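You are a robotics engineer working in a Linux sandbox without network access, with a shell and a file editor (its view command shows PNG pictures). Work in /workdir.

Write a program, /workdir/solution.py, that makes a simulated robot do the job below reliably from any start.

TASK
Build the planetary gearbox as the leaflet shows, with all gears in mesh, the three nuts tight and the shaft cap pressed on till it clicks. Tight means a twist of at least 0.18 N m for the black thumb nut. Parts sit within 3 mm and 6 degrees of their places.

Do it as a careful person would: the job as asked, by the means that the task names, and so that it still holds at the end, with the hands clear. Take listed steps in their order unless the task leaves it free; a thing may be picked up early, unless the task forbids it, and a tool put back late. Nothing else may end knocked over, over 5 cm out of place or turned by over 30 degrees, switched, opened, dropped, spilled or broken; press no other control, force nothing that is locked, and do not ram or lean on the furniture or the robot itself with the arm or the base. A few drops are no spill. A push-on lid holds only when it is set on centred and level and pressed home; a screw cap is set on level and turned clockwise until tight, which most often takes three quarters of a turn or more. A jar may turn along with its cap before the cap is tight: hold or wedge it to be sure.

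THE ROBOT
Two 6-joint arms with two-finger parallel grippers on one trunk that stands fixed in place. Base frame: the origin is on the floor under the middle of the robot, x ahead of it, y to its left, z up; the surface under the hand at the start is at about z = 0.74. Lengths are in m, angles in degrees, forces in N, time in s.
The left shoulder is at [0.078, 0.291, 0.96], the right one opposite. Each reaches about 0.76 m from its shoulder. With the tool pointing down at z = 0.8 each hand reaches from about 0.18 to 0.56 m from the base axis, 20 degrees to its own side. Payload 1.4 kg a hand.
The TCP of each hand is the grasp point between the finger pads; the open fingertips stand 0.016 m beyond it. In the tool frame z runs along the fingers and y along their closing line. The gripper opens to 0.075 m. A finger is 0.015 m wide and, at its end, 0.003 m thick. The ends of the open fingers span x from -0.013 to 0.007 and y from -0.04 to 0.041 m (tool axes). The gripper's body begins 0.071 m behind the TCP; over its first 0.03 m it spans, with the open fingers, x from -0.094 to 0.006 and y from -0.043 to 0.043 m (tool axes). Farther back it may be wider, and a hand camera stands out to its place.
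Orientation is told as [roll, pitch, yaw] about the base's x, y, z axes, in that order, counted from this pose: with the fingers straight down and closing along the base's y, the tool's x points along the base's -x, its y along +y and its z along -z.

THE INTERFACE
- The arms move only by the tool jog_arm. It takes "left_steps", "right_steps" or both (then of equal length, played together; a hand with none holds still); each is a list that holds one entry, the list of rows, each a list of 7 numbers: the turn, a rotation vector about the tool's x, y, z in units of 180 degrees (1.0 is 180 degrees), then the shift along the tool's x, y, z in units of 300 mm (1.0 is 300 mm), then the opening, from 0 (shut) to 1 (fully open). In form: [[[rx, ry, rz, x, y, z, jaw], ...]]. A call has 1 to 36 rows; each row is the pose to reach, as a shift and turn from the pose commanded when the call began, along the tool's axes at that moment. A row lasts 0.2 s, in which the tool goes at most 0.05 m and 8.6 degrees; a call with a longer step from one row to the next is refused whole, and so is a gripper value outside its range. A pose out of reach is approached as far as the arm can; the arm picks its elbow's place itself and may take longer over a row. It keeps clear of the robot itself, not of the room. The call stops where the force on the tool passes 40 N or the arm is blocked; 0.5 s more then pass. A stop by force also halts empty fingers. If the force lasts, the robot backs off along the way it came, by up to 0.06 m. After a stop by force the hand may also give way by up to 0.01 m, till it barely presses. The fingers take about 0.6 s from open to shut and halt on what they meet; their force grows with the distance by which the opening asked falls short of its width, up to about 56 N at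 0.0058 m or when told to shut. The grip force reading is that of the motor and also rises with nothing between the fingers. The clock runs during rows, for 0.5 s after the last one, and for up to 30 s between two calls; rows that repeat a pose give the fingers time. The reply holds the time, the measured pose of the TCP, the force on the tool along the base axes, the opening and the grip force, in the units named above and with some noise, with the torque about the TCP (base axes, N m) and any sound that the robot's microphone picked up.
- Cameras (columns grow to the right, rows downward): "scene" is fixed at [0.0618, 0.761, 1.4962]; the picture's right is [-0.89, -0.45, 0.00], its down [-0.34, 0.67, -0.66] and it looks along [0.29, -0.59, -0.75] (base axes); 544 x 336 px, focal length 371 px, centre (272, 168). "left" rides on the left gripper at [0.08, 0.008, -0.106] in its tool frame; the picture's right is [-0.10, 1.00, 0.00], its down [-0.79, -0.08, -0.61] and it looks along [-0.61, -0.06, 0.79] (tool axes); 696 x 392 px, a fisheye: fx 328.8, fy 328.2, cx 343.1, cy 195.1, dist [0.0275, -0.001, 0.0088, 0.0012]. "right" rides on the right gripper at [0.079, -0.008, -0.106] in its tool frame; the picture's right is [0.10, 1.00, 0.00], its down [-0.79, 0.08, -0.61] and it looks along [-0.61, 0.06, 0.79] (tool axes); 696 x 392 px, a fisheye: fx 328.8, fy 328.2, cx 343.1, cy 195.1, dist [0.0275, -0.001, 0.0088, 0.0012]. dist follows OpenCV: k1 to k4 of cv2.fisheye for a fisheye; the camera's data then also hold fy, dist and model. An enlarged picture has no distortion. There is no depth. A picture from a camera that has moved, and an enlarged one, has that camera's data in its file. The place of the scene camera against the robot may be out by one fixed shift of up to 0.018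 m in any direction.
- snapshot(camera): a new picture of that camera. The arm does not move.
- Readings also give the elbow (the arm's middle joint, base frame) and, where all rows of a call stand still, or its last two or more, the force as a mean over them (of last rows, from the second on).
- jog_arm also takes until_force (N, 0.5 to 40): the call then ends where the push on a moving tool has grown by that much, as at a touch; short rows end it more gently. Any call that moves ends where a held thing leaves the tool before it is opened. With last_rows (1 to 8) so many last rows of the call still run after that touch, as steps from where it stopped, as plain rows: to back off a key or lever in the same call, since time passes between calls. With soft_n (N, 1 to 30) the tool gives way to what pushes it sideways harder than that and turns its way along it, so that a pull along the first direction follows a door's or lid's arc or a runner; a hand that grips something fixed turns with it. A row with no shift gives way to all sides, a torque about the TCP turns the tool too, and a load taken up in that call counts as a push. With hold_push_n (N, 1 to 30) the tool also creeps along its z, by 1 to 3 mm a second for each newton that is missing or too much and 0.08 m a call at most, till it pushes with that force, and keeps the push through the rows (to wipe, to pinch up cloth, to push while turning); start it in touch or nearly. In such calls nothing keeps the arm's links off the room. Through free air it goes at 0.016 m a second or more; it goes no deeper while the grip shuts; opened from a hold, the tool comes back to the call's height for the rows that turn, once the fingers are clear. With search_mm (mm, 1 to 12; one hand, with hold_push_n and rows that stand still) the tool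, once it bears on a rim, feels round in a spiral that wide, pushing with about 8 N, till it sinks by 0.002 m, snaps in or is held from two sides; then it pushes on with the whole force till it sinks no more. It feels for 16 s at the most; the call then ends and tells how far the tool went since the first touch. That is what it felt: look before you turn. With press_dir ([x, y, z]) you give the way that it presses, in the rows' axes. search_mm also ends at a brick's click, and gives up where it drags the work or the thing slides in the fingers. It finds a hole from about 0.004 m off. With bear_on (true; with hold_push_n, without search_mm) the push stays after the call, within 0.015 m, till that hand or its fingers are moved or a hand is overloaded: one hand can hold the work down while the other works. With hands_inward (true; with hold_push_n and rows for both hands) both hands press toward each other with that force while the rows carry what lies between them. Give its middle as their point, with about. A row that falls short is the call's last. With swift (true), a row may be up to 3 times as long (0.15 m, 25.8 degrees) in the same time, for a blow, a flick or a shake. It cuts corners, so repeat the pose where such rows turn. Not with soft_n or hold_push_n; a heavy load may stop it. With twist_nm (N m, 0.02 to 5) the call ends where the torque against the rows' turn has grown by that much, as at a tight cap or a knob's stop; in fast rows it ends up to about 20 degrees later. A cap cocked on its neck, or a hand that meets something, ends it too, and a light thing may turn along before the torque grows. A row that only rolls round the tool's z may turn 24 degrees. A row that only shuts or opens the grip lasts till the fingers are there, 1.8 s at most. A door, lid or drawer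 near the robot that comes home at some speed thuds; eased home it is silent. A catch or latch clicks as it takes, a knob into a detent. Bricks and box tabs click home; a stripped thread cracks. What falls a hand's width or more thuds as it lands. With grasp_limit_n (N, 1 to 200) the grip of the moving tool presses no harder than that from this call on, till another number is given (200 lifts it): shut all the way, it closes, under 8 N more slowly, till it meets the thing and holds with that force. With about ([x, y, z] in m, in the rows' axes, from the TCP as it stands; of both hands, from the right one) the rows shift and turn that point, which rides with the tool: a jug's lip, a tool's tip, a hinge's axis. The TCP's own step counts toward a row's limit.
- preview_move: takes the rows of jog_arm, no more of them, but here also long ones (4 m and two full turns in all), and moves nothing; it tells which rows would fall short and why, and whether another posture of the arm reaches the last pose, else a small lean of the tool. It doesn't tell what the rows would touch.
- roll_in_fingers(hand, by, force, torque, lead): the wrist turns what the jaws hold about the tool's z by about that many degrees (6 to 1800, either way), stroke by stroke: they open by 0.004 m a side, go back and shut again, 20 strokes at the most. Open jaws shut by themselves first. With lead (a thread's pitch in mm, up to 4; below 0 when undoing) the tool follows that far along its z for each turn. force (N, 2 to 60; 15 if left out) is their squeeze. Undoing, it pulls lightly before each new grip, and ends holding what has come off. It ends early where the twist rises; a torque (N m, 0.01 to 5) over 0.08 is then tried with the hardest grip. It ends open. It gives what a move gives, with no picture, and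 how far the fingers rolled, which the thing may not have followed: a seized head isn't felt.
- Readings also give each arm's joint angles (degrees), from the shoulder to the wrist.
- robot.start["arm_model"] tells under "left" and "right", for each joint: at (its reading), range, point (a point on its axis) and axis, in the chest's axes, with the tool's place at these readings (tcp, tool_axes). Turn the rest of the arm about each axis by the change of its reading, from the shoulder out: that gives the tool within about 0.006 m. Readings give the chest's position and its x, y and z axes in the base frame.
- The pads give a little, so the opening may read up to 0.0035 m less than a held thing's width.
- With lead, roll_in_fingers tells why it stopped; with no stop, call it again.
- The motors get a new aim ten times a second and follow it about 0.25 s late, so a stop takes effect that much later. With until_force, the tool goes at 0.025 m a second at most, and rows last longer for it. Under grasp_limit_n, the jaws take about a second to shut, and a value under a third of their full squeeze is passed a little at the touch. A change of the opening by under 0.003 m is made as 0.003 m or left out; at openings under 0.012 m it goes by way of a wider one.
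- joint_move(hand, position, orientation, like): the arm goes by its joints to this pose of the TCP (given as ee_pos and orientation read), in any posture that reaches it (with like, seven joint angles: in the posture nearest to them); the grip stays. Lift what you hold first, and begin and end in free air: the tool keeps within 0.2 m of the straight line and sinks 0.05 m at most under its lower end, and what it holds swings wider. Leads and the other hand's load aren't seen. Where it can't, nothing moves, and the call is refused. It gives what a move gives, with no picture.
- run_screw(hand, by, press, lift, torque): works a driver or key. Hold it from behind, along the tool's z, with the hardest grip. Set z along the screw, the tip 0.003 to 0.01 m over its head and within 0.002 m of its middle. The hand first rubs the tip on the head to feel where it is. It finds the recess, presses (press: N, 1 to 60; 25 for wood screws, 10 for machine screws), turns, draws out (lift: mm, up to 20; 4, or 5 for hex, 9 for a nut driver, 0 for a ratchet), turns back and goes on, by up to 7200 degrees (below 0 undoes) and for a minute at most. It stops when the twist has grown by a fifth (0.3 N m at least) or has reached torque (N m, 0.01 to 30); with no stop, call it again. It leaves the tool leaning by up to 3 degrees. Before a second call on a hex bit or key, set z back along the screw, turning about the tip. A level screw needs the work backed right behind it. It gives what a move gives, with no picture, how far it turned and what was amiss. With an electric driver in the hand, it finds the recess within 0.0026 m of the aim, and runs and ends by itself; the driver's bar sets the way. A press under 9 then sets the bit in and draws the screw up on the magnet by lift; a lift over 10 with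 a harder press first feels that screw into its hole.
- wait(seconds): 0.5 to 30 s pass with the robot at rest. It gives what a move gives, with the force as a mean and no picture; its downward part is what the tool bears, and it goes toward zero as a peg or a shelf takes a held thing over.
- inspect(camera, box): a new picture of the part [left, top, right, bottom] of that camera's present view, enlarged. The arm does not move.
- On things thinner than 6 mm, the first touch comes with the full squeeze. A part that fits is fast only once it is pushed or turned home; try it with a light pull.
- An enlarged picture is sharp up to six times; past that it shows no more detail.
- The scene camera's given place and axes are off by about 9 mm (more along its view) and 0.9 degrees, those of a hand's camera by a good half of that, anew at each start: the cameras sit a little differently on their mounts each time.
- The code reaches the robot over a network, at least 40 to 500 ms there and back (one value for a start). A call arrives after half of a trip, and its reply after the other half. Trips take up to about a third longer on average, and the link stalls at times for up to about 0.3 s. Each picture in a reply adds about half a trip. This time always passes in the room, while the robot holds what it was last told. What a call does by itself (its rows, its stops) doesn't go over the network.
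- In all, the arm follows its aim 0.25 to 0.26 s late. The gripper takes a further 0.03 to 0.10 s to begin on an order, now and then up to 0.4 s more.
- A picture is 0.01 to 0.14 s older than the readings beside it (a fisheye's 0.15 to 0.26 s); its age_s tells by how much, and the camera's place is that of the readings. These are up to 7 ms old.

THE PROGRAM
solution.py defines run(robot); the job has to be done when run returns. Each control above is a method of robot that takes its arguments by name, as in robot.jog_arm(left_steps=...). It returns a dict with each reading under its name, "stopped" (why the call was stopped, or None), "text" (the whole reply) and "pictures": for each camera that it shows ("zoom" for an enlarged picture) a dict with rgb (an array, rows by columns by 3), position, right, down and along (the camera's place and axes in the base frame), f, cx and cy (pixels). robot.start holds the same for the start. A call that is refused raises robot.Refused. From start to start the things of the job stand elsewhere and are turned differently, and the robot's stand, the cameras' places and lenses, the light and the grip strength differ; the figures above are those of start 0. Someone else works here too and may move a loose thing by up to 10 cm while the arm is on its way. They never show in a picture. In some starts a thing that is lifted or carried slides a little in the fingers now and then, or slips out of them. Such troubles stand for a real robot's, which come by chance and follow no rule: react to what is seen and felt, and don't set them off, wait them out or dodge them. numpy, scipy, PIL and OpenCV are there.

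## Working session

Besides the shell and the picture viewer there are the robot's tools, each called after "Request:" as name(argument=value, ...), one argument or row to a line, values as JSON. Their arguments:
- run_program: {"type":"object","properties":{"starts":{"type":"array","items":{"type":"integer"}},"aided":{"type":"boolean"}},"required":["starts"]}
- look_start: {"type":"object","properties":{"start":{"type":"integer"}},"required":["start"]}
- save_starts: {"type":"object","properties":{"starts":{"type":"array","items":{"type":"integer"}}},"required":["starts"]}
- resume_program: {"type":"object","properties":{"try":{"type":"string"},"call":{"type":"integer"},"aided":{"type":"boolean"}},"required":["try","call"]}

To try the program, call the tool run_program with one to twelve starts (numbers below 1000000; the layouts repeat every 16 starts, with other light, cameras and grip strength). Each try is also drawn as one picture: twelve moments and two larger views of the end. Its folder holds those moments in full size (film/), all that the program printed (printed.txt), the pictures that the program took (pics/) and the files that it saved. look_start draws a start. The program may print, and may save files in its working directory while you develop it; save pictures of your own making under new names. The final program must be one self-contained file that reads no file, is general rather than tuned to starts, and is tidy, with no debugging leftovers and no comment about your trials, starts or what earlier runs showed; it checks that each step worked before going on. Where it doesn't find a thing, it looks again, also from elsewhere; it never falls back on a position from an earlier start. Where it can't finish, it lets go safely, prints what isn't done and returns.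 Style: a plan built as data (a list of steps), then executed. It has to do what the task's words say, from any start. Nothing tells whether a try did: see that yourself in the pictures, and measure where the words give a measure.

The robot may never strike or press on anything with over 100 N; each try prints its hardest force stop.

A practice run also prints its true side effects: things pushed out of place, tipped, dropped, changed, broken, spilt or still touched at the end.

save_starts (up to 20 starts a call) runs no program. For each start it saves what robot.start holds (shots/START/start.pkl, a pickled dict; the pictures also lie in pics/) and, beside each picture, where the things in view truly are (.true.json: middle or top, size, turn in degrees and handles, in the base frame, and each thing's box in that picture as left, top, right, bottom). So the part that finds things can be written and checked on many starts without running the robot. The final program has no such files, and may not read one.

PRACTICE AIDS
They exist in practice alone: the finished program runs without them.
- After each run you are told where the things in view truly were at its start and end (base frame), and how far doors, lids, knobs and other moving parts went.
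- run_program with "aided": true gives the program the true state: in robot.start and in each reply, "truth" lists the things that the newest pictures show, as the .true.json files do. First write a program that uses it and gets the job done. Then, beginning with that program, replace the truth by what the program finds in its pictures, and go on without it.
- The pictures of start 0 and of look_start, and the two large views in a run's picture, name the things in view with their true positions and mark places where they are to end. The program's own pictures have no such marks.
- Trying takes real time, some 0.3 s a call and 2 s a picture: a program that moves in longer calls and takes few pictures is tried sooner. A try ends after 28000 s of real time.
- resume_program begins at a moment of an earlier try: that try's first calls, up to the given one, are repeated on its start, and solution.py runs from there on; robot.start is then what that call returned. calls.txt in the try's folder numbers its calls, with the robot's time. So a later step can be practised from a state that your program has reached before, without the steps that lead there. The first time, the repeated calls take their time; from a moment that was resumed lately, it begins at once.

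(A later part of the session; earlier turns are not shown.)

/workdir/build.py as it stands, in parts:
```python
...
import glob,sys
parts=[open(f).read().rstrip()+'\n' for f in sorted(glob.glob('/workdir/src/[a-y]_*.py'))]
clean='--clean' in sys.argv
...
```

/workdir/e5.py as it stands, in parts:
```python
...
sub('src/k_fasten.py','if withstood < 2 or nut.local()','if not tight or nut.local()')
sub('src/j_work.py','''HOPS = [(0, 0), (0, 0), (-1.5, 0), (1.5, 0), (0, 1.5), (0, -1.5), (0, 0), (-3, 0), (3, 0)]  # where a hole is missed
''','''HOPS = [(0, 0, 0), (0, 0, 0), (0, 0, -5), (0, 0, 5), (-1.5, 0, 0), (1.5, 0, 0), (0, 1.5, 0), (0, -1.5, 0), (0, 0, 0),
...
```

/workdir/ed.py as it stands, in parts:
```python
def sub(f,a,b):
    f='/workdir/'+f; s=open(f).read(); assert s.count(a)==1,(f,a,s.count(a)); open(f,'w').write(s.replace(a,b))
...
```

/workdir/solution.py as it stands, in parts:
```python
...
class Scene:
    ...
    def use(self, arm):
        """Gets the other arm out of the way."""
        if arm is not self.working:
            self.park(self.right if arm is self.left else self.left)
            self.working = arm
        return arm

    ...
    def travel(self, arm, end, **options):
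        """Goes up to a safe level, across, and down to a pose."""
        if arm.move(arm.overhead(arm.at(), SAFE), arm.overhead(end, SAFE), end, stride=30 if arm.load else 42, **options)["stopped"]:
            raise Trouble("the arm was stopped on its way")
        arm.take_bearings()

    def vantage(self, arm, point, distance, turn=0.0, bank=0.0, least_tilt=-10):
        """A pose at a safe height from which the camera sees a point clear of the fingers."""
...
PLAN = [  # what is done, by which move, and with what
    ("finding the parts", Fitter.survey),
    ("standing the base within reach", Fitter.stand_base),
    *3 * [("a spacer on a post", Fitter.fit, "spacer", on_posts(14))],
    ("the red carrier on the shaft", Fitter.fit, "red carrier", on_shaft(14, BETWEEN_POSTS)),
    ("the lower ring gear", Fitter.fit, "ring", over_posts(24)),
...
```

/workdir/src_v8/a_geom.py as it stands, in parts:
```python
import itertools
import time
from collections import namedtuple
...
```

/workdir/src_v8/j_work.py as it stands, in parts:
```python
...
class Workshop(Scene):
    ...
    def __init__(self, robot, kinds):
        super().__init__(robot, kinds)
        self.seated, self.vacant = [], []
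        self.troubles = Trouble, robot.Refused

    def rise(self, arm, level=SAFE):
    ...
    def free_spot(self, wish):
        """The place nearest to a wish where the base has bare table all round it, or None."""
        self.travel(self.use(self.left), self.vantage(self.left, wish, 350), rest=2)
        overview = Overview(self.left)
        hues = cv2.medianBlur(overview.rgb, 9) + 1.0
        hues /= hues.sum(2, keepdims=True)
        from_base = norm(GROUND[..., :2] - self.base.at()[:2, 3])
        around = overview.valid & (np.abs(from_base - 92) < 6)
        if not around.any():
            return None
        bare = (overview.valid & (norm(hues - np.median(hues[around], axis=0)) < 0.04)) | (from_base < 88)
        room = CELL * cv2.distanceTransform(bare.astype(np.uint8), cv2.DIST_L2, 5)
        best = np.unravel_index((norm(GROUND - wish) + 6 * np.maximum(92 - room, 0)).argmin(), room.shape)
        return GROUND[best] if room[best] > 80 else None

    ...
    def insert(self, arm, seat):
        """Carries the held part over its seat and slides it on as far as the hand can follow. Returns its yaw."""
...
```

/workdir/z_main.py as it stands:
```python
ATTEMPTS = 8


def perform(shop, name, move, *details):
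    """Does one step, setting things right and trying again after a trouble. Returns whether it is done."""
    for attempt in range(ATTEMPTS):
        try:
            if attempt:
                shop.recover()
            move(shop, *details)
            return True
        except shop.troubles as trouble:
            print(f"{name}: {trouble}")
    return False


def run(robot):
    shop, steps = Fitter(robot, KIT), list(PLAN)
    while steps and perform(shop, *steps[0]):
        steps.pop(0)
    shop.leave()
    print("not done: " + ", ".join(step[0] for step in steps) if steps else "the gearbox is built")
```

```bash
cd /workdir && cat > /tmp/e.py <<'EOF'
import sys; sys.path.insert(0,'/workdir')
from ed import sub
sub('src/a_geom.py','import itertools\n','''"""Builds the planetary gearbox in the leaflet's order.

The hands' cameras find each part by fitting the edges of its shape, and the same fits teach the arms' errors.
PLAN, at the end of the file, lists the steps. Each step checks its result and raises Trouble if that isn't right;
things are then set right and the step is tried again.
"""
import itertools
''')
sub('src/j_work.py','''        self.travel(self.use(self.left), self.vantage(self.left, wish, 350), rest=2)
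''','''        tool = self.vantage(self.left, wish, 350)
        if tool is None:
            return None
        self.travel(self.use(self.left), tool, rest=2)
''')
sub('src/j_work.py','''        self.troubles = Trouble, robot.Refused
''','''        self.troubles = Trouble, robot.Refused, ValueError, cv2.error  # the last two: a fit that can't be computed
''')
EOF
cat ed.py; python /tmp/e.py; python build.py --clean z_main.py; diff -r src src_v8; head -12 solution.py; python -m pyflakes solution.py 2>&1 | head; grep -n -i -E "dlog|debug|start [0-9]|open\(|pickle|truth" solution.py; awk 'length>130' solution.py | wc -l
```

```text
def sub(f,a,b):
    f='/workdir/'+f; s=open(f).read(); assert s.count(a)==1,(f,a,s.count(a)); open(f,'w').write(s.replace(a,b))
def between(f,a,b,new):
    """replace from the start of a up to (not including) b"""
    f='/workdir/'+f; s=open(f).read(); i=s.index(a); j=s.index(b,i+1) if b else len(s); open(f,'w').write(s[:i]+new+s[j:])
diff -r src/a_geom.py src_v8/a_geom.py
1,6d0
< """Builds the planetary gearbox in the leaflet's order.
< 
< The hands' cameras find each part by fitting the edges of its shape, and the same fits teach the arms' errors.
< PLAN, at the end of the file, lists the steps. Each step checks its result and raises Trouble if that isn't right;
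< things are then set right and the step is tried again.
< """
diff -r src/j_work.py src_v8/j_work.py
24c24
<         self.troubles = Trouble, robot.Refused, ValueError, cv2.error  # the last two: a fit that can't be computed
---
>         self.troubles = Trouble, robot.Refused
104,107c104
<         tool = self.vantage(self.left, wish, 350)
<         if tool is None:
<             return None
<         self.travel(self.use(self.left), tool, rest=2)
---
>         self.travel(self.use(self.left), self.vantage(self.left, wish, 350), rest=2)
"""Builds the planetary gearbox in the leaflet's order.

The hands' cameras find each part by fitting the edges of its shape, and the same fits teach the arms' errors.
PLAN, at the end of the file, lists the steps. Each step checks its result and raises Trouble if that isn't right;
things are then set right and the step is tried again.
"""
import itertools
import time
from collections import namedtuple

import cv2
import numpy as np
python3.13: No module named pyflakes
6
```

```bash
cd /workdir && cp -r src src_v9 && cp solution.py solution_final_v9.py
```

```text
(no output)
```

Request:
run_program(
  starts=[110,111,112,113,114,115,116,117,118,119,120,121],
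)

```text
start 110: the program ran to its end; ended at 1650 s after 760 calls; force stops 0; side effects: none; picture: runs/039_start110/film.png
truly, at the start (base frame, m): gearbox base middle [0.396, 0.097, 0.795], turned -85.0 degrees; red planet carrier middle [0.281, 0.307, 0.758], turned -89.0 degrees; yellow planet carrier middle [0.451, 0.289, 0.767], turned -114.0 degrees; ring gear middle [0.323, 0.462, 0.758], turned -127.0 degrees; planet gear middle [0.279, -0.063, 0.753], turned -89.0 degrees; planet gear middle [0.28, -0.131, 0.753], turned -72.0 degrees; planet gear middle [0.282, -0.199, 0.753], turned -55.0 degrees; ring gear middle [0.472, 0.453, 0.758], turned -99.0 degrees; planet gear middle [0.347, -0.066, 0.753], turned -80.0 degrees; planet gear middle [0.349, -0.134, 0.753], turned -63.0 degrees; planet gear middle [0.35, -0.202, 0.753], turned -46.0 degrees; sun gear middle [0.287, -0.273, 0.767], turned -89.0 degrees; gearbox bridge middle [0.458, -0.234, 0.748], turned -81.0 degrees; crank handle middle [0.494, -0.078, 0.76], turned -93.0 degrees; white spacer middle [0.353, 0.366, 0.749], turned -99.0 degrees; white spacer middle [0.368, 0.315, 0.749], turned -99.0 degrees
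truly, at the end (base frame, m): gearbox base middle [0.345, 0.071, 0.795], turned -122.0 degrees; red planet carrier middle [0.339, 0.077, 0.768], turned -136.0 degrees; yellow planet carrier middle [0.345, 0.079, 0.787], turned 179.0 degrees; ring gear middle [0.345, 0.08, 0.806], turned -2.0 degrees; planet gear middle [0.374, 0.078, 0.773], turned -2.0 degrees; planet gear middle [0.37, 0.056, 0.801], turned -32.0 degrees; planet gear middle [0.318, 0.057, 0.801], turned -154.0 degrees; ring gear middle [0.352, 0.067, 0.778], turned -122.0 degrees; planet gear middle [0.324, 0.093, 0.773], turned -62.0 degrees; planet gear middle [0.345, 0.101, 0.801], turned -63.0 degrees; sun gear middle [0.345, 0.071, 0.815], turned 30.0 degrees; gearbox bridge middle [0.345, 0.087, 0.824], turned -2.0 degrees; crank handle middle [0.344, 0.054, 0.844], turned -90.0 degrees; white spacer middle [0.347, 0.133, 0.759], turned -155.0 degrees; white spacer middle [0.397, 0.039, 0.759], turned -18.0 degrees; white spacer middle [0.29, 0.042, 0.759], turned -116.0 degrees
the gearbox is built

start 111: the program ran to its end; ended at 1602 s after 711 calls; force stops 0; side effects: none; picture: runs/039_start111/film.png
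truly, at the start (base frame, m): gearbox base middle [0.419, 0.213, 0.795], turned 82.0 degrees; red planet carrier middle [0.354, 0.374, 0.758], turned -80.0 degrees; yellow planet carrier middle [0.524, 0.382, 0.767], turned -105.0 degrees; ring gear middle [0.371, 0.533, 0.758], turned -118.0 degrees; planet gear middle [0.337, 0.04, 0.753], turned -90.0 degrees; planet gear middle [0.337, -0.028, 0.753], turned -73.0 degrees; planet gear middle [0.337, -0.096, 0.753], turned -56.0 degrees; ring gear middle [0.52, 0.547, 0.758], turned -90.0 degrees; planet gear middle [0.405, 0.036, 0.753], turned -81.0 degrees; planet gear middle [0.405, -0.032, 0.753], turned -64.0 degrees; planet gear middle [0.405, -0.1, 0.753], turned -47.0 degrees; sun gear middle [0.34, -0.17, 0.767], turned -90.0 degrees; gearbox bridge middle [0.512, -0.135, 0.748], turned -82.0 degrees; crank handle middle [0.547, 0.013, 0.76], turned -4.0 degrees; white spacer middle [0.416, 0.443, 0.749], turned -90.0 degrees; white spacer middle [0.438, 0.395, 0.749], turned -90.0 degrees
truly, at the end (base frame, m): gearbox base middle [0.389, 0.225, 0.795], turned 80.0 degrees; red planet carrier middle [0.387, 0.233, 0.768], turned -163.0 degrees; yellow planet carrier middle [0.382, 0.229, 0.787], turned -113.0 degrees; ring gear middle [0.381, 0.227, 0.778], turned 80.0 degrees; planet gear middle [0.369, 0.204, 0.773], turned 27.0 degrees; planet gear middle [0.418, 0.219, 0.773], turned -3.0 degrees; planet gear middle [0.361, 0.237, 0.801], turned -13.0 degrees; ring gear middle [0.392, 0.218, 0.806], turned -160.0 degrees; planet gear middle [0.38, 0.254, 0.773], turned -94.0 degrees; planet gear middle [0.393, 0.196, 0.801], turned -74.0 degrees; planet gear middle [0.413, 0.244, 0.801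], turned 47.0 degrees; sun gear middle [0.389, 0.226, 0.815], turned -33.0 degrees; gearbox bridge middle [0.399, 0.237, 0.824], turned -40.0 degrees; crank handle middle [0.39, 0.242, 0.844], turned 88.0 degrees; white spacer middle [0.428, 0.273, 0.759], turned 164.0 degrees; white spacer middle [0.411, 0.167, 0.759], turned -110.0 degrees
the gearbox is built

start 112: the program ran to its end; ended at 1734 s after 708 calls; force stops 0; side effects: none; picture: runs/039_start112/film.png
truly, at the start (base frame, m): gearbox base middle [0.459, 0.153, 0.795], turned -80.0 degrees; red planet carrier middle [0.34, 0.321, 0.758], turned -81.0 degrees; yellow planet carrier middle [0.511, 0.327, 0.767], turned -106.0 degrees; ring gear middle [0.36, 0.48, 0.758], turned -119.0 degrees; planet gear middle [0.337, -0.01, 0.753], turned -90.0 degrees; planet gear middle [0.337, -0.078, 0.753], turned -73.0 degrees; planet gear middle [0.337, -0.146, 0.753], turned -56.0 degrees; ring gear middle [0.509, 0.492, 0.758], turned -91.0 degrees; planet gear middle [0.405, -0.014, 0.753], turned -81.0 degrees; planet gear middle [0.405, -0.082, 0.753], turned -64.0 degrees; planet gear middle [0.405, -0.15, 0.753], turned -47.0 degrees; sun gear middle [0.34, -0.22, 0.767], turned -90.0 degrees; gearbox bridge middle [0.512, -0.185, 0.748], turned -82.0 degrees; crank handle middle [0.551, -0.073, 0.76], turned -148.0 degrees; white spacer middle [0.404, 0.389, 0.749], turned -91.0 degrees; white spacer middle [0.425, 0.341, 0.749], turned -91.0 degrees
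truly, at the end (base frame, m): gearbox base middle [0.376, 0.151, 0.795], turned -87.0 degrees; red planet carrier middle [0.369, 0.153, 0.768], turned -101.0 degrees; yellow planet carrier middle [0.372, 0.157, 0.787], turned -144.0 degrees; ring gear middle [0.372, 0.158, 0.806], turned 33.0 degrees; planet gear middle [0.396, 0.174, 0.773], turned 31.0 degrees; planet gear middle [0.386, 0.123, 0.773], turned -58.0 degrees; planet gear middle [0.359, 0.176, 0.801], turned -3.0 degrees; ring gear middle [0.384, 0.152, 0.778], turned -87.0 degrees; planet gear middle [0.346, 0.157, 0.773], turned -179.0 degrees; planet gear middle [0.406, 0.154, 0.801], turned 30.0 degrees; planet gear middle [0.364, 0.124, 0.801], turned 59.0 degrees; sun gear middle [0.376, 0.151, 0.815], turned -138.0 degrees; gearbox bridge middle [0.392, 0.152, 0.824], turned -87.0 degrees; crank handle middle [0.364, 0.14, 0.844], turned -137.0 degrees; white spacer middle [0.343, 0.203, 0.759], turned -71.0 degrees; white spacer middle [0.438, 0.154, 0.759], turned -17.0 degrees
the gearbox is built

start 113: the program ran to its end; ended at 1887 s after 708 calls; force stops 0; side effects: none; picture: runs/039_start113/film.png
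truly, at the start (base frame, m): gearbox base middle [0.427, 0.047, 0.795], turned -104.0 degrees; red planet carrier middle [0.292, 0.272, 0.758], turned -84.0 degrees; yellow planet carrier middle [0.462, 0.268, 0.767], turned -109.0 degrees; ring gear middle [0.32, 0.43, 0.758], turned -122.0 degrees; planet gear middle [0.287, -0.11, 0.753], turned -90.0 degrees; planet gear middle [0.287, -0.178, 0.753], turned -73.0 degrees; planet gear middle [0.287, -0.246, 0.753], turned -56.0 degrees; ring gear middle [0.47, 0.433, 0.758], turned -94.0 degrees; planet gear middle [0.355, -0.114, 0.753], turned -81.0 degrees; planet gear middle [0.355, -0.182, 0.753], turned -64.0 degrees; planet gear middle [0.355, -0.25, 0.753], turned -47.0 degrees; sun gear middle [0.29, -0.32, 0.767], turned -90.0 degrees; gearbox bridge middle [0.462, -0.285, 0.748], turned -82.0 degrees; crank handle middle [0.515, -0.128, 0.76], turned 121.0 degrees; white spacer middle [0.359, 0.337, 0.749], turned -94.0 degrees; white spacer middle [0.377, 0.287, 0.749], turned -94.0 degrees
truly, at the end (base frame, m): gearbox base middle [0.362, 0.046, 0.795], turned -112.0 degrees; red planet carrier middle [0.365, 0.039, 0.768], turned 21.0 degrees; yellow planet carrier middle [0.355, 0.05, 0.787], turned -120.0 degrees; ring gear middle [0.361, 0.055, 0.806], turned 8.0 degrees; planet gear middle [0.381, 0.07, 0.773], turned 12.0 degrees; planet gear middle [0.336, 0.062, 0.801], turned -37.0 degrees; planet gear middle [0.362, 0.017, 0.801], turned -65.0 degrees; ring gear middle [0.37, 0.044, 0.778], turned -112.0 degrees; planet gear middle [0.372, 0.019, 0.773], turned 102.0 degrees; planet gear middle [0.388, 0.061, 0.801], turned -125.0 degrees; sun gear middle [0.362, 0.046, 0.815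], turned 34.0 degrees; gearbox bridge middle [0.36, 0.062, 0.824], turned 7.0 degrees; crank handle middle [0.348, 0.054, 0.844], turned 154.0 degrees; white spacer middle [0.419, 0.023, 0.759], turned -179.0 degrees; white spacer middle [0.355, 0.108, 0.759], turned -94.0 degrees; white spacer middle [0.313, 0.008, 0.759], turned -85.0 degrees
the gearbox is built

start 114: the program ran to its end; ended at 1896 s after 756 calls; force stops 0; side effects: none; picture: runs/039_start114/film.png
truly, at the start (base frame, m): gearbox base middle [0.342, 0.107, 0.795], turned 15.0 degrees; red planet carrier middle [0.258, 0.319, 0.758], turned -80.0 degrees; yellow planet carrier middle [0.428, 0.326, 0.767], turned -105.0 degrees; ring gear middle [0.276, 0.479, 0.758], turned -118.0 degrees; planet gear middle [0.237, -0.06, 0.753], turned -90.0 degrees; planet gear middle [0.237, -0.128, 0.753], turned -73.0 degrees; planet gear middle [0.237, -0.196, 0.753], turned -56.0 degrees; ring gear middle [0.425, 0.491, 0.758], turned -90.0 degrees; planet gear middle [0.305, -0.064, 0.753], turned -81.0 degrees; planet gear middle [0.305, -0.132, 0.753], turned -64.0 degrees; planet gear middle [0.305, -0.2, 0.753], turned -47.0 degrees; sun gear middle [0.24, -0.27, 0.767], turned -90.0 degrees; gearbox bridge middle [0.412, -0.235, 0.748], turned -82.0 degrees; crank handle middle [0.44, -0.076, 0.76], turned -70.0 degrees; white spacer middle [0.321, 0.388, 0.749], turned -90.0 degrees; white spacer middle [0.342, 0.34, 0.749], turned -90.0 degrees
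truly, at the end (base frame, m): gearbox base middle [0.334, 0.113, 0.795], turned 22.0 degrees; red planet carrier middle [0.326, 0.113, 0.768], turned -86.0 degrees; yellow planet carrier middle [0.336, 0.12, 0.787], turned 158.0 degrees; ring gear middle [0.331, 0.121, 0.806], turned 22.0 degrees; planet gear middle [0.35, 0.088, 0.773], turned -61.0 degrees; planet gear middle [0.344, 0.141, 0.801], turned 79.0 degrees; planet gear middle [0.352, 0.09, 0.801], turned -41.0 degrees; ring gear middle [0.341, 0.112, 0.778], turned -98.0 degrees; planet gear middle [0.347, 0.14, 0.773], turned 59.0 degrees; planet gear middle [0.304, 0.112, 0.773], turned -3.0 degrees; planet gear middle [0.304, 0.109, 0.801], turned 17.0 degrees; sun gear middle [0.333, 0.113, 0.815], turned 58.0 degrees; gearbox bridge middle [0.328, 0.127, 0.824], turned 22.0 degrees; crank handle middle [0.325, 0.099, 0.844], turned -122.0 degrees; white spacer middle [0.295, 0.065, 0.759], turned 54.0 degrees; white spacer middle [0.396, 0.105, 0.759], turned 169.0 degrees
the gearbox is built

start 115: the program ran to its end; ended at 1643 s after 684 calls; force stops 0; side effects: none; picture: runs/039_start115/film.png
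truly, at the start (base frame, m): gearbox base middle [0.381, 0.171, 0.795], turned -8.0 degrees; red planet carrier middle [0.299, 0.358, 0.758], turned -81.0 degrees; yellow planet carrier middle [0.469, 0.364, 0.767], turned -106.0 degrees; ring gear middle [0.318, 0.517, 0.758], turned -119.0 degrees; planet gear middle [0.287, -0.01, 0.753], turned -90.0 degrees; planet gear middle [0.287, -0.078, 0.753], turned -73.0 degrees; planet gear middle [0.287, -0.146, 0.753], turned -56.0 degrees; ring gear middle [0.467, 0.53, 0.758], turned -91.0 degrees; planet gear middle [0.355, -0.014, 0.753], turned -81.0 degrees; planet gear middle [0.355, -0.082, 0.753], turned -64.0 degrees; planet gear middle [0.355, -0.15, 0.753], turned -47.0 degrees; sun gear middle [0.29, -0.22, 0.767], turned -90.0 degrees; gearbox bridge middle [0.462, -0.185, 0.748], turned -82.0 degrees; crank handle middle [0.489, -0.03, 0.76], turned -68.0 degrees; white spacer middle [0.362, 0.427, 0.749], turned -91.0 degrees; white spacer middle [0.384, 0.378, 0.749], turned -91.0 degrees
truly, at the end (base frame, m): gearbox base middle [0.347, 0.174, 0.795], turned -24.0 degrees; red planet carrier middle [0.345, 0.167, 0.768], turned -14.0 degrees; yellow planet carrier middle [0.341, 0.179, 0.787], turned -134.0 degrees; ring gear middle [0.338, 0.173, 0.778], turned 96.0 degrees; planet gear middle [0.325, 0.195, 0.801], turned -14.0 degrees; ring gear middle [0.351, 0.167, 0.806], turned -144.0 degrees; planet gear middle [0.324, 0.195, 0.773], turned -45.0 degrees; planet gear middle [0.375, 0.182, 0.801], turned 16.0 degrees; sun gear middle [0.346, 0.174, 0.815], turned -134.0 degrees; gearbox bridge middle [0.353, 0.188, 0.824], turned -24.0 degrees; crank handle middle [0.351, 0.158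, 0.844], turned -75.0 degrees; white spacer middle [0.383, 0.124, 0.759], turned 115.0 degrees; white spacer middle [0.285, 0.167, 0.759], turned -173.0 degrees; white spacer middle [0.372, 0.231, 0.759], turned -27.0 degrees; black thumb nut middle [0.383, 0.124, 0.835], turned 168.0 degrees; black thumb nut middle [0.372, 0.23, 0.835], turned -134.0 degrees
the lower ring gear: the ring isn't seen where it was
the gearbox is built

start 116: the program ran to its end; ended at 1646 s after 778 calls; force stops 0; side effects: none; picture: runs/039_start116/film.png
truly, at the start (base frame, m): gearbox base middle [0.511, 0.107, 0.795], turned -160.0 degrees; red planet carrier middle [0.33, 0.287, 0.758], turned -81.0 degrees; yellow planet carrier middle [0.5, 0.292, 0.767], turned -106.0 degrees; ring gear middle [0.35, 0.446, 0.758], turned -119.0 degrees; planet gear middle [0.33, -0.057, 0.753], turned -94.0 degrees; planet gear middle [0.325, -0.125, 0.753], turned -77.0 degrees; planet gear middle [0.321, -0.192, 0.753], turned -60.0 degrees; ring gear middle [0.499, 0.457, 0.758], turned -91.0 degrees; planet gear middle [0.397, -0.065, 0.753], turned -85.0 degrees; planet gear middle [0.393, -0.133, 0.753], turned -68.0 degrees; planet gear middle [0.389, -0.201, 0.753], turned -51.0 degrees; sun gear middle [0.319, -0.267, 0.767], turned -94.0 degrees; gearbox bridge middle [0.494, -0.242, 0.748], turned -86.0 degrees; crank handle middle [0.543, -0.09, 0.76], turned -98.0 degrees; white spacer middle [0.394, 0.355, 0.749], turned -91.0 degrees; white spacer middle [0.415, 0.306, 0.749], turned -91.0 degrees
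truly, at the end (base frame, m): gearbox base middle [0.338, 0.116, 0.795], turned -162.0 degrees; red planet carrier middle [0.335, 0.123, 0.768], turned -158.0 degrees; yellow planet carrier middle [0.331, 0.116, 0.787], turned -88.0 degrees; ring gear middle [0.33, 0.118, 0.778], turned 78.0 degrees; planet gear middle [0.368, 0.112, 0.773], turned -48.0 degrees; planet gear middle [0.354, 0.091, 0.801], turned -68.0 degrees; planet gear middle [0.353, 0.142, 0.801], turned -97.0 degrees; ring gear middle [0.34, 0.109, 0.806], turned -162.0 degrees; planet gear middle [0.327, 0.144, 0.773], turned -107.0 degrees; planet gear middle [0.32, 0.092, 0.773], turned -110.0 degrees; planet gear middle [0.309, 0.115, 0.801], turned 22.0 degrees; sun gear middle [0.338, 0.116, 0.815], turned -169.0 degrees; gearbox bridge middle [0.323, 0.119, 0.824], turned 78.0 degrees; crank handle middle [0.349, 0.104, 0.844], turned -49.0 degrees; white spacer middle [0.379, 0.162, 0.759], turned -31.0 degrees; white spacer middle [0.358, 0.057, 0.759], turned -133.0 degrees
a spacer on a post: the spacer isn't seen where it was
the gearbox is built

start 117: the program ran to its end; ended at 1946 s after 762 calls; force stops 0; side effects: none; picture: runs/039_start117/film.png
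truly, at the start (base frame, m): gearbox base middle [0.58, 0.16, 0.795], turned -19.0 degrees; red planet carrier middle [0.38, 0.371, 0.758], turned -87.0 degrees; yellow planet carrier middle [0.55, 0.359, 0.767], turned -112.0 degrees; ring gear middle [0.417, 0.528, 0.758], turned -125.0 degrees; planet gear middle [0.384, -0.012, 0.753], turned -92.0 degrees; planet gear middle [0.382, -0.08, 0.753], turned -75.0 degrees; planet gear middle [0.38, -0.148, 0.753], turned -58.0 degrees; ring gear middle [0.566, 0.523, 0.758], turned -97.0 degrees; planet gear middle [0.452, -0.018, 0.753], turned -83.0 degrees; planet gear middle [0.45, -0.086, 0.753], turned -66.0 degrees; planet gear middle [0.447, -0.154, 0.753], turned -49.0 degrees; sun gear middle [0.38, -0.222, 0.767], turned -92.0 degrees; gearbox bridge middle [0.554, -0.192, 0.748], turned -84.0 degrees; crank handle middle [0.591, -0.041, 0.76], turned 6.0 degrees; white spacer middle [0.451, 0.433, 0.749], turned -97.0 degrees; white spacer middle [0.467, 0.382, 0.749], turned -97.0 degrees
truly, at the end (base frame, m): gearbox base middle [0.41, 0.166, 0.795], turned -29.0 degrees; red planet carrier middle [0.406, 0.172, 0.768], turned -151.0 degrees; yellow planet carrier middle [0.41, 0.173, 0.787], turned 176.0 degrees; ring gear middle [0.402, 0.166, 0.778], turned 91.0 degrees; planet gear middle [0.439, 0.166, 0.773], turned 4.0 degrees; planet gear middle [0.394, 0.14, 0.773], turned 63.0 degrees; planet gear middle [0.412, 0.196, 0.801], turned -79.0 degrees; ring gear middle [0.414, 0.159, 0.806], turned -149.0 degrees; planet gear middle [0.395, 0.192, 0.773], turned -88.0 degrees; planet gear middle [0.383, 0.153, 0.801], turned 11.0 degrees; planet gear middle [0.434, 0.149, 0.801],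 turned -18.0 degrees; sun gear middle [0.41, 0.166, 0.815], turned -110.0 degrees; gearbox bridge middle [0.418, 0.153, 0.824], turned -149.0 degrees; crank handle middle [0.425, 0.169, 0.844], turned 10.0 degrees; white spacer middle [0.348, 0.164, 0.759], turned 177.0 degrees; white spacer middle [0.44, 0.22, 0.759], turned -26.0 degrees
the gearbox is built

start 118: the program ran to its end; ended at 4732 s after 1994 calls; force stops 0; side effects: none; picture: runs/039_start118/film.png
truly, at the start (base frame, m): gearbox base middle [0.482, 0.09, 0.795], turned 8.0 degrees; red planet carrier middle [0.405, 0.331, 0.758], turned -88.0 degrees; yellow planet carrier middle [0.574, 0.316, 0.767], turned -113.0 degrees; ring gear middle [0.444, 0.487, 0.758], turned -126.0 degrees; planet gear middle [0.387, -0.06, 0.753], turned -90.0 degrees; planet gear middle [0.387, -0.128, 0.753], turned -73.0 degrees; planet gear middle [0.387, -0.196, 0.753], turned -56.0 degrees; ring gear middle [0.594, 0.48, 0.758], turned -98.0 degrees; planet gear middle [0.455, -0.064, 0.753], turned -81.0 degrees; planet gear middle [0.455, -0.132, 0.753], turned -64.0 degrees; planet gear middle [0.455, -0.2, 0.753], turned -47.0 degrees; sun gear middle [0.39, -0.27, 0.767], turned -90.0 degrees; gearbox bridge middle [0.562, -0.235, 0.748], turned -82.0 degrees; crank handle middle [0.605, -0.093, 0.76], turned 51.0 degrees; white spacer middle [0.476, 0.391, 0.749], turned -98.0 degrees; white spacer middle [0.491, 0.341, 0.749], turned -98.0 degrees
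truly, at the end (base frame, m): gearbox base middle [0.43, 0.106, 0.795], turned 12.0 degrees; ring gear middle [0.424, 0.101, 0.778], turned 132.0 degrees; ring gear middle [0.424, 0.101, 0.806], turned 132.0 degrees; gearbox bridge middle [0.427, 0.121, 0.824], turned 12.0 degrees; crank handle middle [0.596, -0.099, 0.756], turned 112.0 degrees; white spacer middle [0.489, 0.087, 0.759], turned -32.0 degrees; black thumb nut middle [0.417, 0.166, 0.835], turned -137.0 degrees; shaft cap middle [0.658, 0.007, 0.747], turned 155.0 degrees; ring gear tray middle [0.51, 0.419, 0.747], turned -98.0 degrees; small gear tray middle [0.495, -0.175, 0.747], turned -90.0 degrees
the lower ring gear: the ring doesn't lie as it did
the crank: the crank has slipped from the fingers
the crank: a crank isn't to be found
the crank: a crank isn't to be found
the crank: a crank isn't to be found
the crank: a crank isn't to be found
the crank: a crank isn't to be found
the crank: a crank isn't to be found
the crank: a crank isn't to be found
not done: the crank, the cap on the shaft, pressing the cap home

start 119: the program ran to its end; ended at 1678 s after 714 calls; force stops 0; side effects: none; picture: runs/039_start119/film.png
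truly, at the start (base frame, m): gearbox base middle [0.487, 0.207, 0.795], turned -95.0 degrees; red planet carrier middle [0.33, 0.434, 0.758], turned -90.0 degrees; yellow planet carrier middle [0.499, 0.414, 0.767], turned -115.0 degrees; ring gear middle [0.374, 0.589, 0.758], turned -128.0 degrees; planet gear middle [0.33, 0.037, 0.753], turned -90.0 degrees; planet gear middle [0.33, -0.031, 0.753], turned -73.0 degrees; planet gear middle [0.329, -0.099, 0.753], turned -56.0 degrees; ring gear middle [0.523, 0.577, 0.758], turned -100.0 degrees; planet gear middle [0.398, 0.033, 0.753], turned -81.0 degrees; planet gear middle [0.398, -0.035, 0.753], turned -64.0 degrees; planet gear middle [0.397, -0.103, 0.753], turned -47.0 degrees; sun gear middle [0.332, -0.173, 0.767], turned -90.0 degrees; gearbox bridge middle [0.505, -0.139, 0.748], turned -82.0 degrees; crank handle middle [0.558, -0.01, 0.76], turned 49.0 degrees; white spacer middle [0.403, 0.492, 0.749], turned -100.0 degrees; white spacer middle [0.417, 0.441, 0.749], turned -100.0 degrees
truly, at the end (base frame, m): gearbox base middle [0.368, 0.208, 0.795], turned -79.0 degrees; red planet carrier middle [0.371, 0.215, 0.768], turned 159.0 degrees; yellow planet carrier middle [0.363, 0.214, 0.787], turned -142.0 degrees; ring gear middle [0.366, 0.201, 0.778], turned 160.0 degrees; planet gear middle [0.339, 0.203, 0.773], turned -109.0 degrees; planet gear middle [0.379, 0.236, 0.773], turned -78.0 degrees; planet gear middle [0.35, 0.232, 0.801], turned -74.0 degrees; ring gear middle [0.366, 0.201, 0.806], turned 161.0 degrees; planet gear middle [0.388, 0.185, 0.773], turned -49.0 degrees; planet gear middle [0.397, 0.213, 0.801], turned 16.0 degrees; planet gear middle [0.357, 0.181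, 0.801], turned -104.0 degrees; sun gear middle [0.368, 0.208, 0.815], turned -90.0 degrees; gearbox bridge middle [0.384, 0.211, 0.824], turned -79.0 degrees; crank handle middle [0.368, 0.225, 0.844], turned 90.0 degrees; white spacer middle [0.328, 0.255, 0.759], turned 119.0 degrees; white spacer middle [0.348, 0.149, 0.759], turned -83.0 degrees
the red carrier on the shaft: the red carrier has tipped in the fingers
the red carrier on the shaft: the red carrier isn't seen where it was
the gearbox is built

start 120: the program ran to its end; ended at 1591 s after 783 calls; force stops 0; side effects: none; picture: runs/039_start120/film.png
truly, at the start (base frame, m): gearbox base middle [0.365, 0.061, 0.795], turned 93.0 degrees; red planet carrier middle [0.307, 0.234, 0.758], turned -79.0 degrees; yellow planet carrier middle [0.477, 0.246, 0.767], turned -104.0 degrees; ring gear middle [0.321, 0.393, 0.758], turned -117.0 degrees; planet gear middle [0.304, -0.107, 0.753], turned -100.0 degrees; planet gear middle [0.292, -0.174, 0.753], turned -83.0 degrees; planet gear middle [0.28, -0.241, 0.753], turned -66.0 degrees; ring gear middle [0.47, 0.411, 0.758], turned -89.0 degrees; planet gear middle [0.37, -0.123, 0.753], turned -91.0 degrees; planet gear middle [0.358, -0.19, 0.753], turned -74.0 degrees; planet gear middle [0.346, -0.257, 0.753], turned -57.0 degrees; sun gear middle [0.27, -0.315, 0.767], turned -100.0 degrees; gearbox bridge middle [0.445, -0.311, 0.748], turned -92.0 degrees; crank handle middle [0.517, -0.207, 0.76], turned 122.0 degrees; white spacer middle [0.368, 0.304, 0.749], turned -89.0 degrees; white spacer middle [0.391, 0.257, 0.749], turned -89.0 degrees
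truly, at the end (base frame, m): gearbox base middle [0.326, 0.07, 0.795], turned 76.0 degrees; red planet carrier middle [0.325, 0.078, 0.768], turned -174.0 degrees; yellow planet carrier middle [0.319, 0.073, 0.787], turned -114.0 degrees; ring gear middle [0.318, 0.072, 0.806], turned 76.0 degrees; planet gear middle [0.301, 0.053, 0.773], turned 155.0 degrees; planet gear middle [0.35, 0.087, 0.801], turned 7.0 degrees; planet gear middle [0.328, 0.041, 0.801], turned -83.0 degrees; ring gear middle [0.328, 0.063, 0.778], turned -164.0 degrees; planet gear middle [0.353, 0.058, 0.773], turned 156.0 degrees; planet gear middle [0.298, 0.083, 0.801], turned -175.0 degrees; planet gear middle [0.322, 0.1, 0.773], turned -54.0 degrees; sun gear middle [0.326, 0.07, 0.815], turned 64.0 degrees; gearbox bridge middle [0.336, 0.082, 0.824], turned -44.0 degrees; crank handle middle [0.31, 0.069, 0.844], turned -176.0 degrees; white spacer middle [0.342, 0.011, 0.759], turned -50.0 degrees; white spacer middle [0.37, 0.115, 0.759], turned -18.0 degrees
the gearbox is built

start 121: the program ran to its end; ended at 1649 s after 774 calls; force stops 0; side effects: none; picture: runs/039_start121/film.png
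truly, at the start (base frame, m): gearbox base middle [0.469, 0.001, 0.795], turned -103.0 degrees; red planet carrier middle [0.294, 0.225, 0.758], turned -87.0 degrees; yellow planet carrier middle [0.464, 0.214, 0.767], turned -112.0 degrees; ring gear middle [0.33, 0.382, 0.758], turned -125.0 degrees; planet gear middle [0.287, -0.16, 0.753], turned -90.0 degrees; planet gear middle [0.287, -0.228, 0.753], turned -73.0 degrees; planet gear middle [0.287, -0.296, 0.753], turned -56.0 degrees; ring gear middle [0.479, 0.378, 0.758], turned -97.0 degrees; planet gear middle [0.355, -0.164, 0.753], turned -81.0 degrees; planet gear middle [0.355, -0.232, 0.753], turned -64.0 degrees; planet gear middle [0.355, -0.3, 0.753], turned -47.0 degrees; sun gear middle [0.29, -0.37, 0.767], turned -90.0 degrees; gearbox bridge middle [0.462, -0.335, 0.748], turned -82.0 degrees; crank handle middle [0.502, -0.179, 0.76], turned -94.0 degrees; white spacer middle [0.364, 0.287, 0.749], turned -97.0 degrees; white spacer middle [0.38, 0.237, 0.749], turned -97.0 degrees
truly, at the end (base frame, m): gearbox base middle [0.328, 0.01, 0.795], turned -110.0 degrees; red planet carrier middle [0.331, 0.003, 0.768], turned 22.0 degrees; yellow planet carrier middle [0.322, 0.014, 0.787], turned -121.0 degrees; ring gear middle [0.327, 0.018, 0.806], turned 10.0 degrees; planet gear middle [0.346, 0.033, 0.773], turned -163.0 degrees; planet gear middle [0.303, 0.025, 0.801], turned -29.0 degrees; planet gear middle [0.354, 0.024, 0.801], turned 62.0 degrees; ring gear middle [0.335, 0.007, 0.778], turned -110.0 degrees; planet gear middle [0.328, -0.02, 0.801], turned -87.0 degrees; planet gear middle [0.298, 0.014, 0.773], turned 164.0 degrees; planet gear middle [0.339, -0.018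, 0.773], turned -45.0 degrees; sun gear middle [0.329, 0.01, 0.815], turned -4.0 degrees; gearbox bridge middle [0.343, 0.005, 0.824], turned -110.0 degrees; crank handle middle [0.32, -0.003, 0.844], turned -124.0 degrees; white spacer middle [0.387, -0.011, 0.759], turned -35.0 degrees; white spacer middle [0.281, -0.029, 0.759], turned -92.0 degrees
the yellow carrier: the yellow carrier isn't seen where it was
the gearbox is built
```

View /workdir/runs/039_start118/film.png

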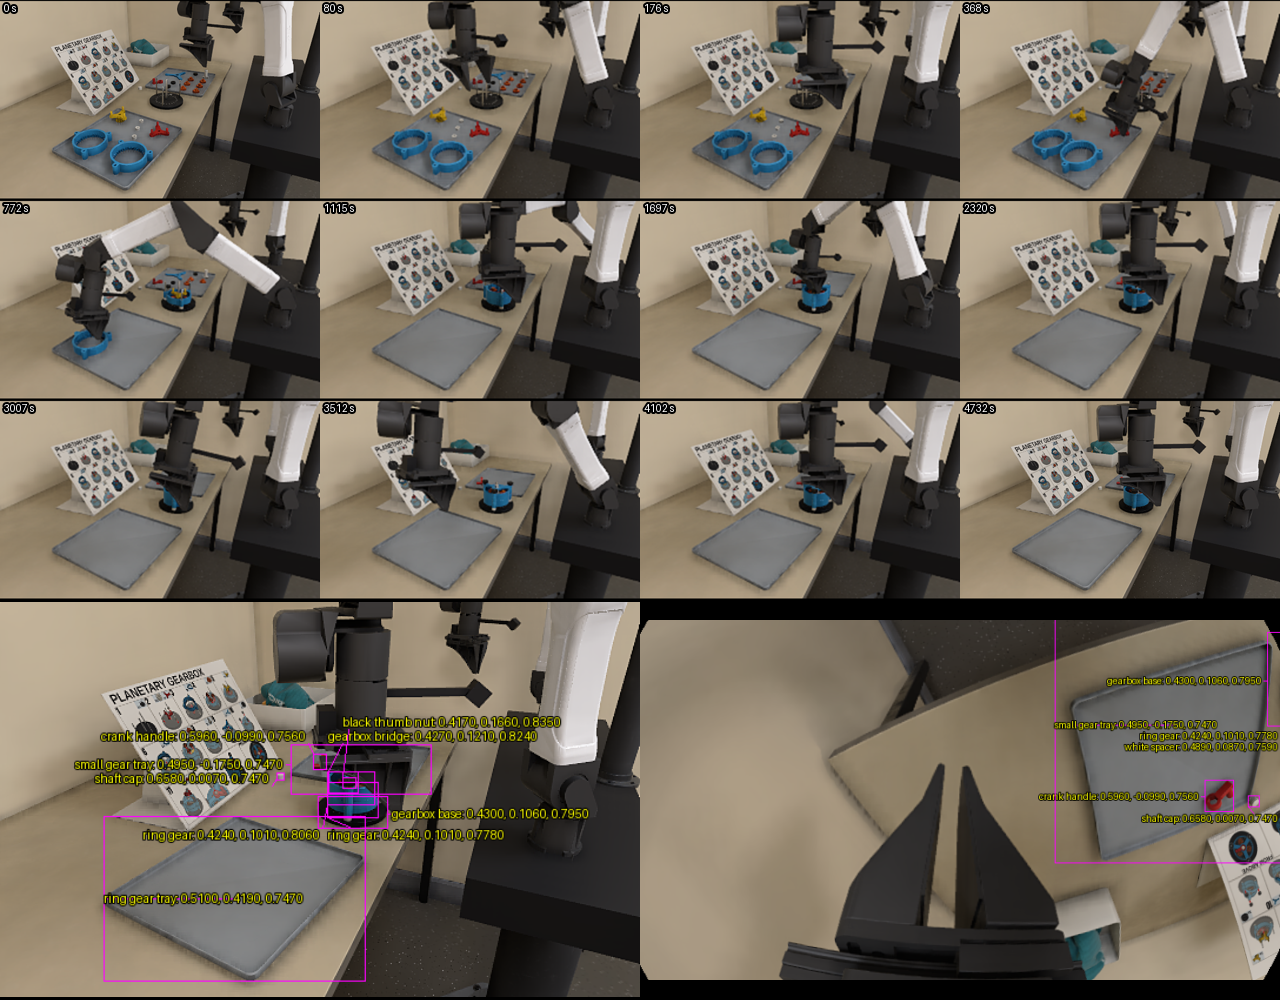

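```bash
cd /workdir; ls runs/039_start118/film; ls runs/039_start118/pics | wc -l; grep -n -i -E "left the tool|heard" runs/039_start118/calls.txt | head; sed -n 640,700p runs/039_start118/calls.txt | cut -c1-160
```

```text
00_0s.png
01_80s.png
02_176s.png
03_368s.png
04_772s.png
05_1115s.png
06_1697s.png
07_2320s.png
08_3007s.png
09_3512s.png
10_4102s.png
11_4732s.png
1632
640 1747.9 s jog_arm
641 1752.1 s jog_arm
642 1754.7 s jog_arm
643 1755.3 s inspect
644 1758.0 s jog_arm
645 1759.6 s jog_arm
646 1761.4 s jog_arm
647 1765.6 s jog_arm
648 1768.0 s jog_arm
649 1768.6 s inspect
650 1770.6 s jog_arm
651 1772.3 s jog_arm
652 1773.7 s jog_arm
653 1776.1 s jog_arm
654 1776.7 s inspect
655 1778.7 s jog_arm
656 1780.5 s jog_arm
657 1782.6 s jog_arm
658 1785.0 s jog_arm
659 1785.6 s inspect
660 1788.5 s jog_arm
661 1792.7 s jog_arm
662 1797.8 s jog_arm
663 1798.3 s inspect
664 1801.5 s jog_arm
665 1803.0 s jog_arm
666 1806.7 s jog_arm
667 1810.2 s jog_arm
668 1810.7 s inspect
669 1814.2 s jog_arm
670 1814.8 s inspect
671 1817.2 s jog_arm
672 1817.7 s inspect
673 1821.1 s jog_arm
674 1822.2 s jog_arm
675 1824.2 s jog_arm
676 1824.8 s inspect
677 1832.9 s jog_arm
678 1836.9 s jog_arm
679 1837.5 s inspect
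680 1840.7 s jog_arm
681 1842.4 s jog_arm
682 1847.9 s jog_arm
683 1851.6 s jog_arm
684 1853.3 s jog_arm
685 1858.8 s jog_arm
686 1862.4 s jog_arm
687 1863.6 s jog_arm
688 1869.1 s jog_arm
689 1872.3 s jog_arm
690 1873.5 s jog_arm
691 1879.0 s jog_arm
692 1882.2 s jog_arm
693 1882.8 s inspect
694 1885.4 s jog_arm
695 1890.9 s jog_arm
696 1894.1 s jog_arm
697 1895.2 s jog_arm
698 1900.7 s jog_arm
699 1903.9 s jog_arm
700 1905.7 s jog_arm
```

```bash
cd /workdir && sed -n 700,860p runs/039_start118/calls.txt | awk '{printf "%s:%s:%s ", $1,$2,substr($4,1,4)} END{print ""}'; ls runs/039_start118/pics | grep png | sed -n 150,215p | tr '\n' ' '
```

```text
700:1905.7:jog_ 701:1911.2:jog_ 702:1914.3:jog_ 703:1916.1:jog_ 704:1921.6:jog_ 705:1925.2:jog_ 706:1925.8:insp 707:1928.4:jog_ 708:1934.1:jog_ 709:1937.8:jog_ 710:1939.0:jog_ 711:1944.5:jog_ 712:1947.7:jog_ 713:1948.9:jog_ 714:1954.3:jog_ 715:1958.0:jog_ 716:1959.2:jog_ 717:1964.6:jog_ 718:1968.2:jog_ 719:1968.8:insp 720:1971.5:jog_ 721:1977.1:jog_ 722:1980.7:jog_ 723:1982.4:jog_ 724:1983.8:jog_ 725:1985.6:jog_ 726:1986.8:jog_ 727:1988.6:jog_ 728:1991.6:jog_ 729:1994.2:jog_ 730:1994.9:insp 731:1997.3:jog_ 732:1999.0:jog_ 733:2000.8:jog_ 734:2005.0:jog_ 735:2007.6:jog_ 736:2008.1:insp 737:2010.3:jog_ 738:2012.1:jog_ 739:2013.9:jog_ 740:2016.3:jog_ 741:2016.9:insp 742:2019.5:jog_ 743:2021.3:jog_ 744:2023.2:jog_ 745:2025.6:jog_ 746:2026.2:insp 747:2029.1:jog_ 748:2033.0:jog_ 749:2033.5:insp 750:2043.8:jog_ 751:2048.9:jog_ 752:2049.5:insp 753:2053.2:jog_ 754:2054.4:jog_ 755:2056.9:jog_ 756:2058.8:jog_ 757:2061.2:jog_ 758:2063.8:jog_ 759:2064.4:insp 760:2068.3:jog_ 761:2068.9:snap 762:2069.9:insp 763:2073.2:jog_ 764:2073.8:snap 765:2074.7:insp 766:2078.5:jog_ 767:2079.1:snap 768:2080.1:insp 769:2083.8:jog_ 770:2084.3:snap 771:2085.3:insp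 772:2090.1:jog_ 773:2090.8:snap 774:2091.8:insp 775:2096.4:jog_ 776:2099.9:jog_ 777:2100.5:snap 778:2104.1:jog_ 779:2106.7:jog_ 780:2107.3:snap 781:2110.1:jog_ 782:2113.7:jog_ 783:2114.2:snap 784:2118.0:jog_ 785:2120.4:jog_ 786:2121.0:snap 787:2124.7:jog_ 788:2125.3:snap 789:2128.4:jog_ 790:2129.0:snap 791:2131.6:jog_ 792:2134.8:jog_ 793:2135.4:snap 794:2138.1:jog_ 795:2138.7:snap 796:2142.0:jog_ 797:2142.6:snap 798:2145.6:jog_ 799:2146.2:snap 800:2148.7:jog_ 801:2149.3:snap 802:2152.5:jog_ 803:2153.1:snap 804:2156.0:jog_ 805:2160.0:jog_ 806:2160.6:snap 807:2161.6:insp 808:2164.7:jog_ 809:2165.3:snap 810:2166.2:insp 811:2169.8:jog_ 812:2170.4:snap 813:2171.3:insp 814:2174.9:jog_ 815:2175.5:snap 816:2176.4:insp 817:2181.2:jog_ 818:2181.7:snap 819:2182.6:insp 820:2187.3:jog_ 821:2190.7:jog_ 822:2191.3:snap 823:2194.8:jog_ 824:2197.4:jog_ 825:2198.0:snap 826:2200.8:jog_ 827:2204.4:jog_ 828:2205.0:snap 829:2208.9:jog_ 830:2211.3:jog_ 831:2211.9:snap 832:2215.7:jog_ 833:2216.3:snap 834:2219.5:jog_ 835:2220.1:snap 836:2222.6:jog_ 837:2225.8:jog_ 838:2226.4:snap 839:2229.2:jog_ 840:2229.7:snap 841:2233.2:jog_ 842:2233.8:snap 843:2236.8:jog_ 844:2237.4:snap 845:2239.9:jog_ 846:2240.6:snap 847:2244.0:jog_ 848:2244.6:snap 849:2247.7:jog_ 850:2251.9:jog_ 851:2252.4:snap 852:2253.4:insp 853:2257.0:jog_ 854:2257.6:snap 855:2258.5:insp 856:2262.5:jog_ 857:2263.0:snap 858:2265.6:jog_ 859:2266.1:snap 860:2267.1:insp 
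1194_right.png 1195_zoom.png 1198_right.png 1199_zoom.png 1202_left.png 1205_right.png 1208_left.png 120_left.png 1211_right.png 1213_right.png 1215_right.png 1218_left.png 1220_left.png 1222_left.png 1224_left.png 1226_left.png 1228_left.png 1231_right.png 1232_zoom.png 1234_right.png 1235_zoom.png 1237_right.png 1238_zoom.png 1240_right.png 1241_zoom.png 1243_right.png 1244_zoom.png 1247_left.png 124_right.png 1250_right.png 1253_left.png 1256_right.png 1258_right.png 125_zoom.png 1260_right.png 1263_left.png 1265_left.png 1267_left.png 1269_left.png 126_zoom.png 1272_left.png 1274_left.png 1277_right.png 1278_zoom.png 1280_right.png 1281_zoom.png 1283_right.png 1285_right.png 1286_zoom.png 1288_right.png 1289_zoom.png 128_right.png 1291_zoom.png 1293_zoom.png 1296_left.png 1299_right.png 129_zoom.png 1302_left.png 1305_right.png 1307_right.png 1309_right.png 1312_left.png 1314_left.png 1316_left.png 1318_left.png 131_right.png 
```

```bash
cd /workdir && P=runs/039_start118/pics; ls $P | grep png | sort -n | awk -F_ '$1>=748 && $1<=776' | tr '\n' ' '; python mont.py v/m.png 4 0.6 $(ls $P | grep png | sort -n | awk -F_ '$1>=748 && $1<=776' | grep zoom | sed "s#^#$P/#"); cat mont.py
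```

```text
756_zoom.png 770_zoom.png import sys, cv2, numpy as np
def mont(files, cols, out, scale=1.0):
    ims=[cv2.imread(f) if isinstance(f,str) else f for f in files]
    if scale!=1: ims=[cv2.resize(i,None,fx=scale,fy=scale,interpolation=cv2.INTER_AREA if scale<1 else cv2.INTER_CUBIC) for i in ims]
    h=max(i.shape[0] for i in ims); w=max(i.shape[1] for i in ims)
    rows=(len(ims)+cols-1)//cols
    M=np.zeros((rows*h,cols*w,3),np.uint8)
    for k,i in enumerate(ims):
        r,c=divmod(k,cols); M[r*h:r*h+i.shape[0],c*w:c*w+i.shape[1]]=i
    cv2.imwrite(out,M)
if __name__=='__main__':
    mont(sys.argv[4:],int(sys.argv[2]),sys.argv[1],float(sys.argv[3]))
```

View /workdir/v/m.png

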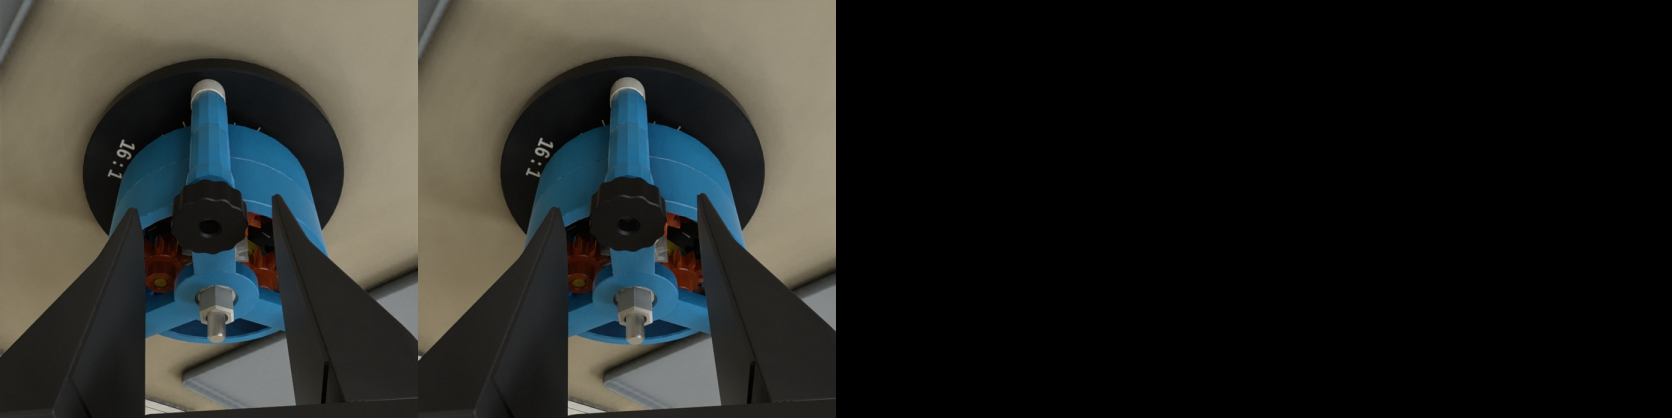

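```bash
cd /workdir && P=runs/039_start118/pics; ls $P | grep png | sort -n | awk -F_ '$1>=776 && $1<=900' | tr '\n' ' '; python mont.py v/m.png 4 0.6 $(ls $P | grep png | sort -n | awk -F_ '$1>=776 && $1<=900' | grep zoom | head -16 | sed "s#^#$P/#")
```

```text
783_zoom.png 795_zoom.png 801_zoom.png 806_zoom.png 811_zoom.png 814_zoom.png 817_zoom.png 824_zoom.png 826_right.png 827_zoom.png 829_right.png 830_zoom.png 832_right.png 833_zoom.png 835_right.png 836_zoom.png 839_right.png 840_zoom.png 843_left.png 846_right.png 849_left.png 852_right.png 854_right.png 856_right.png 859_left.png 861_left.png 863_left.png 865_left.png 867_left.png 869_left.png 872_right.png 873_zoom.png 875_right.png 876_zoom.png 878_right.png 879_zoom.png 881_right.png 882_zoom.png 884_right.png 885_zoom.png 888_left.png 891_right.png 895_left.png 898_right.png 900_right.png 
```

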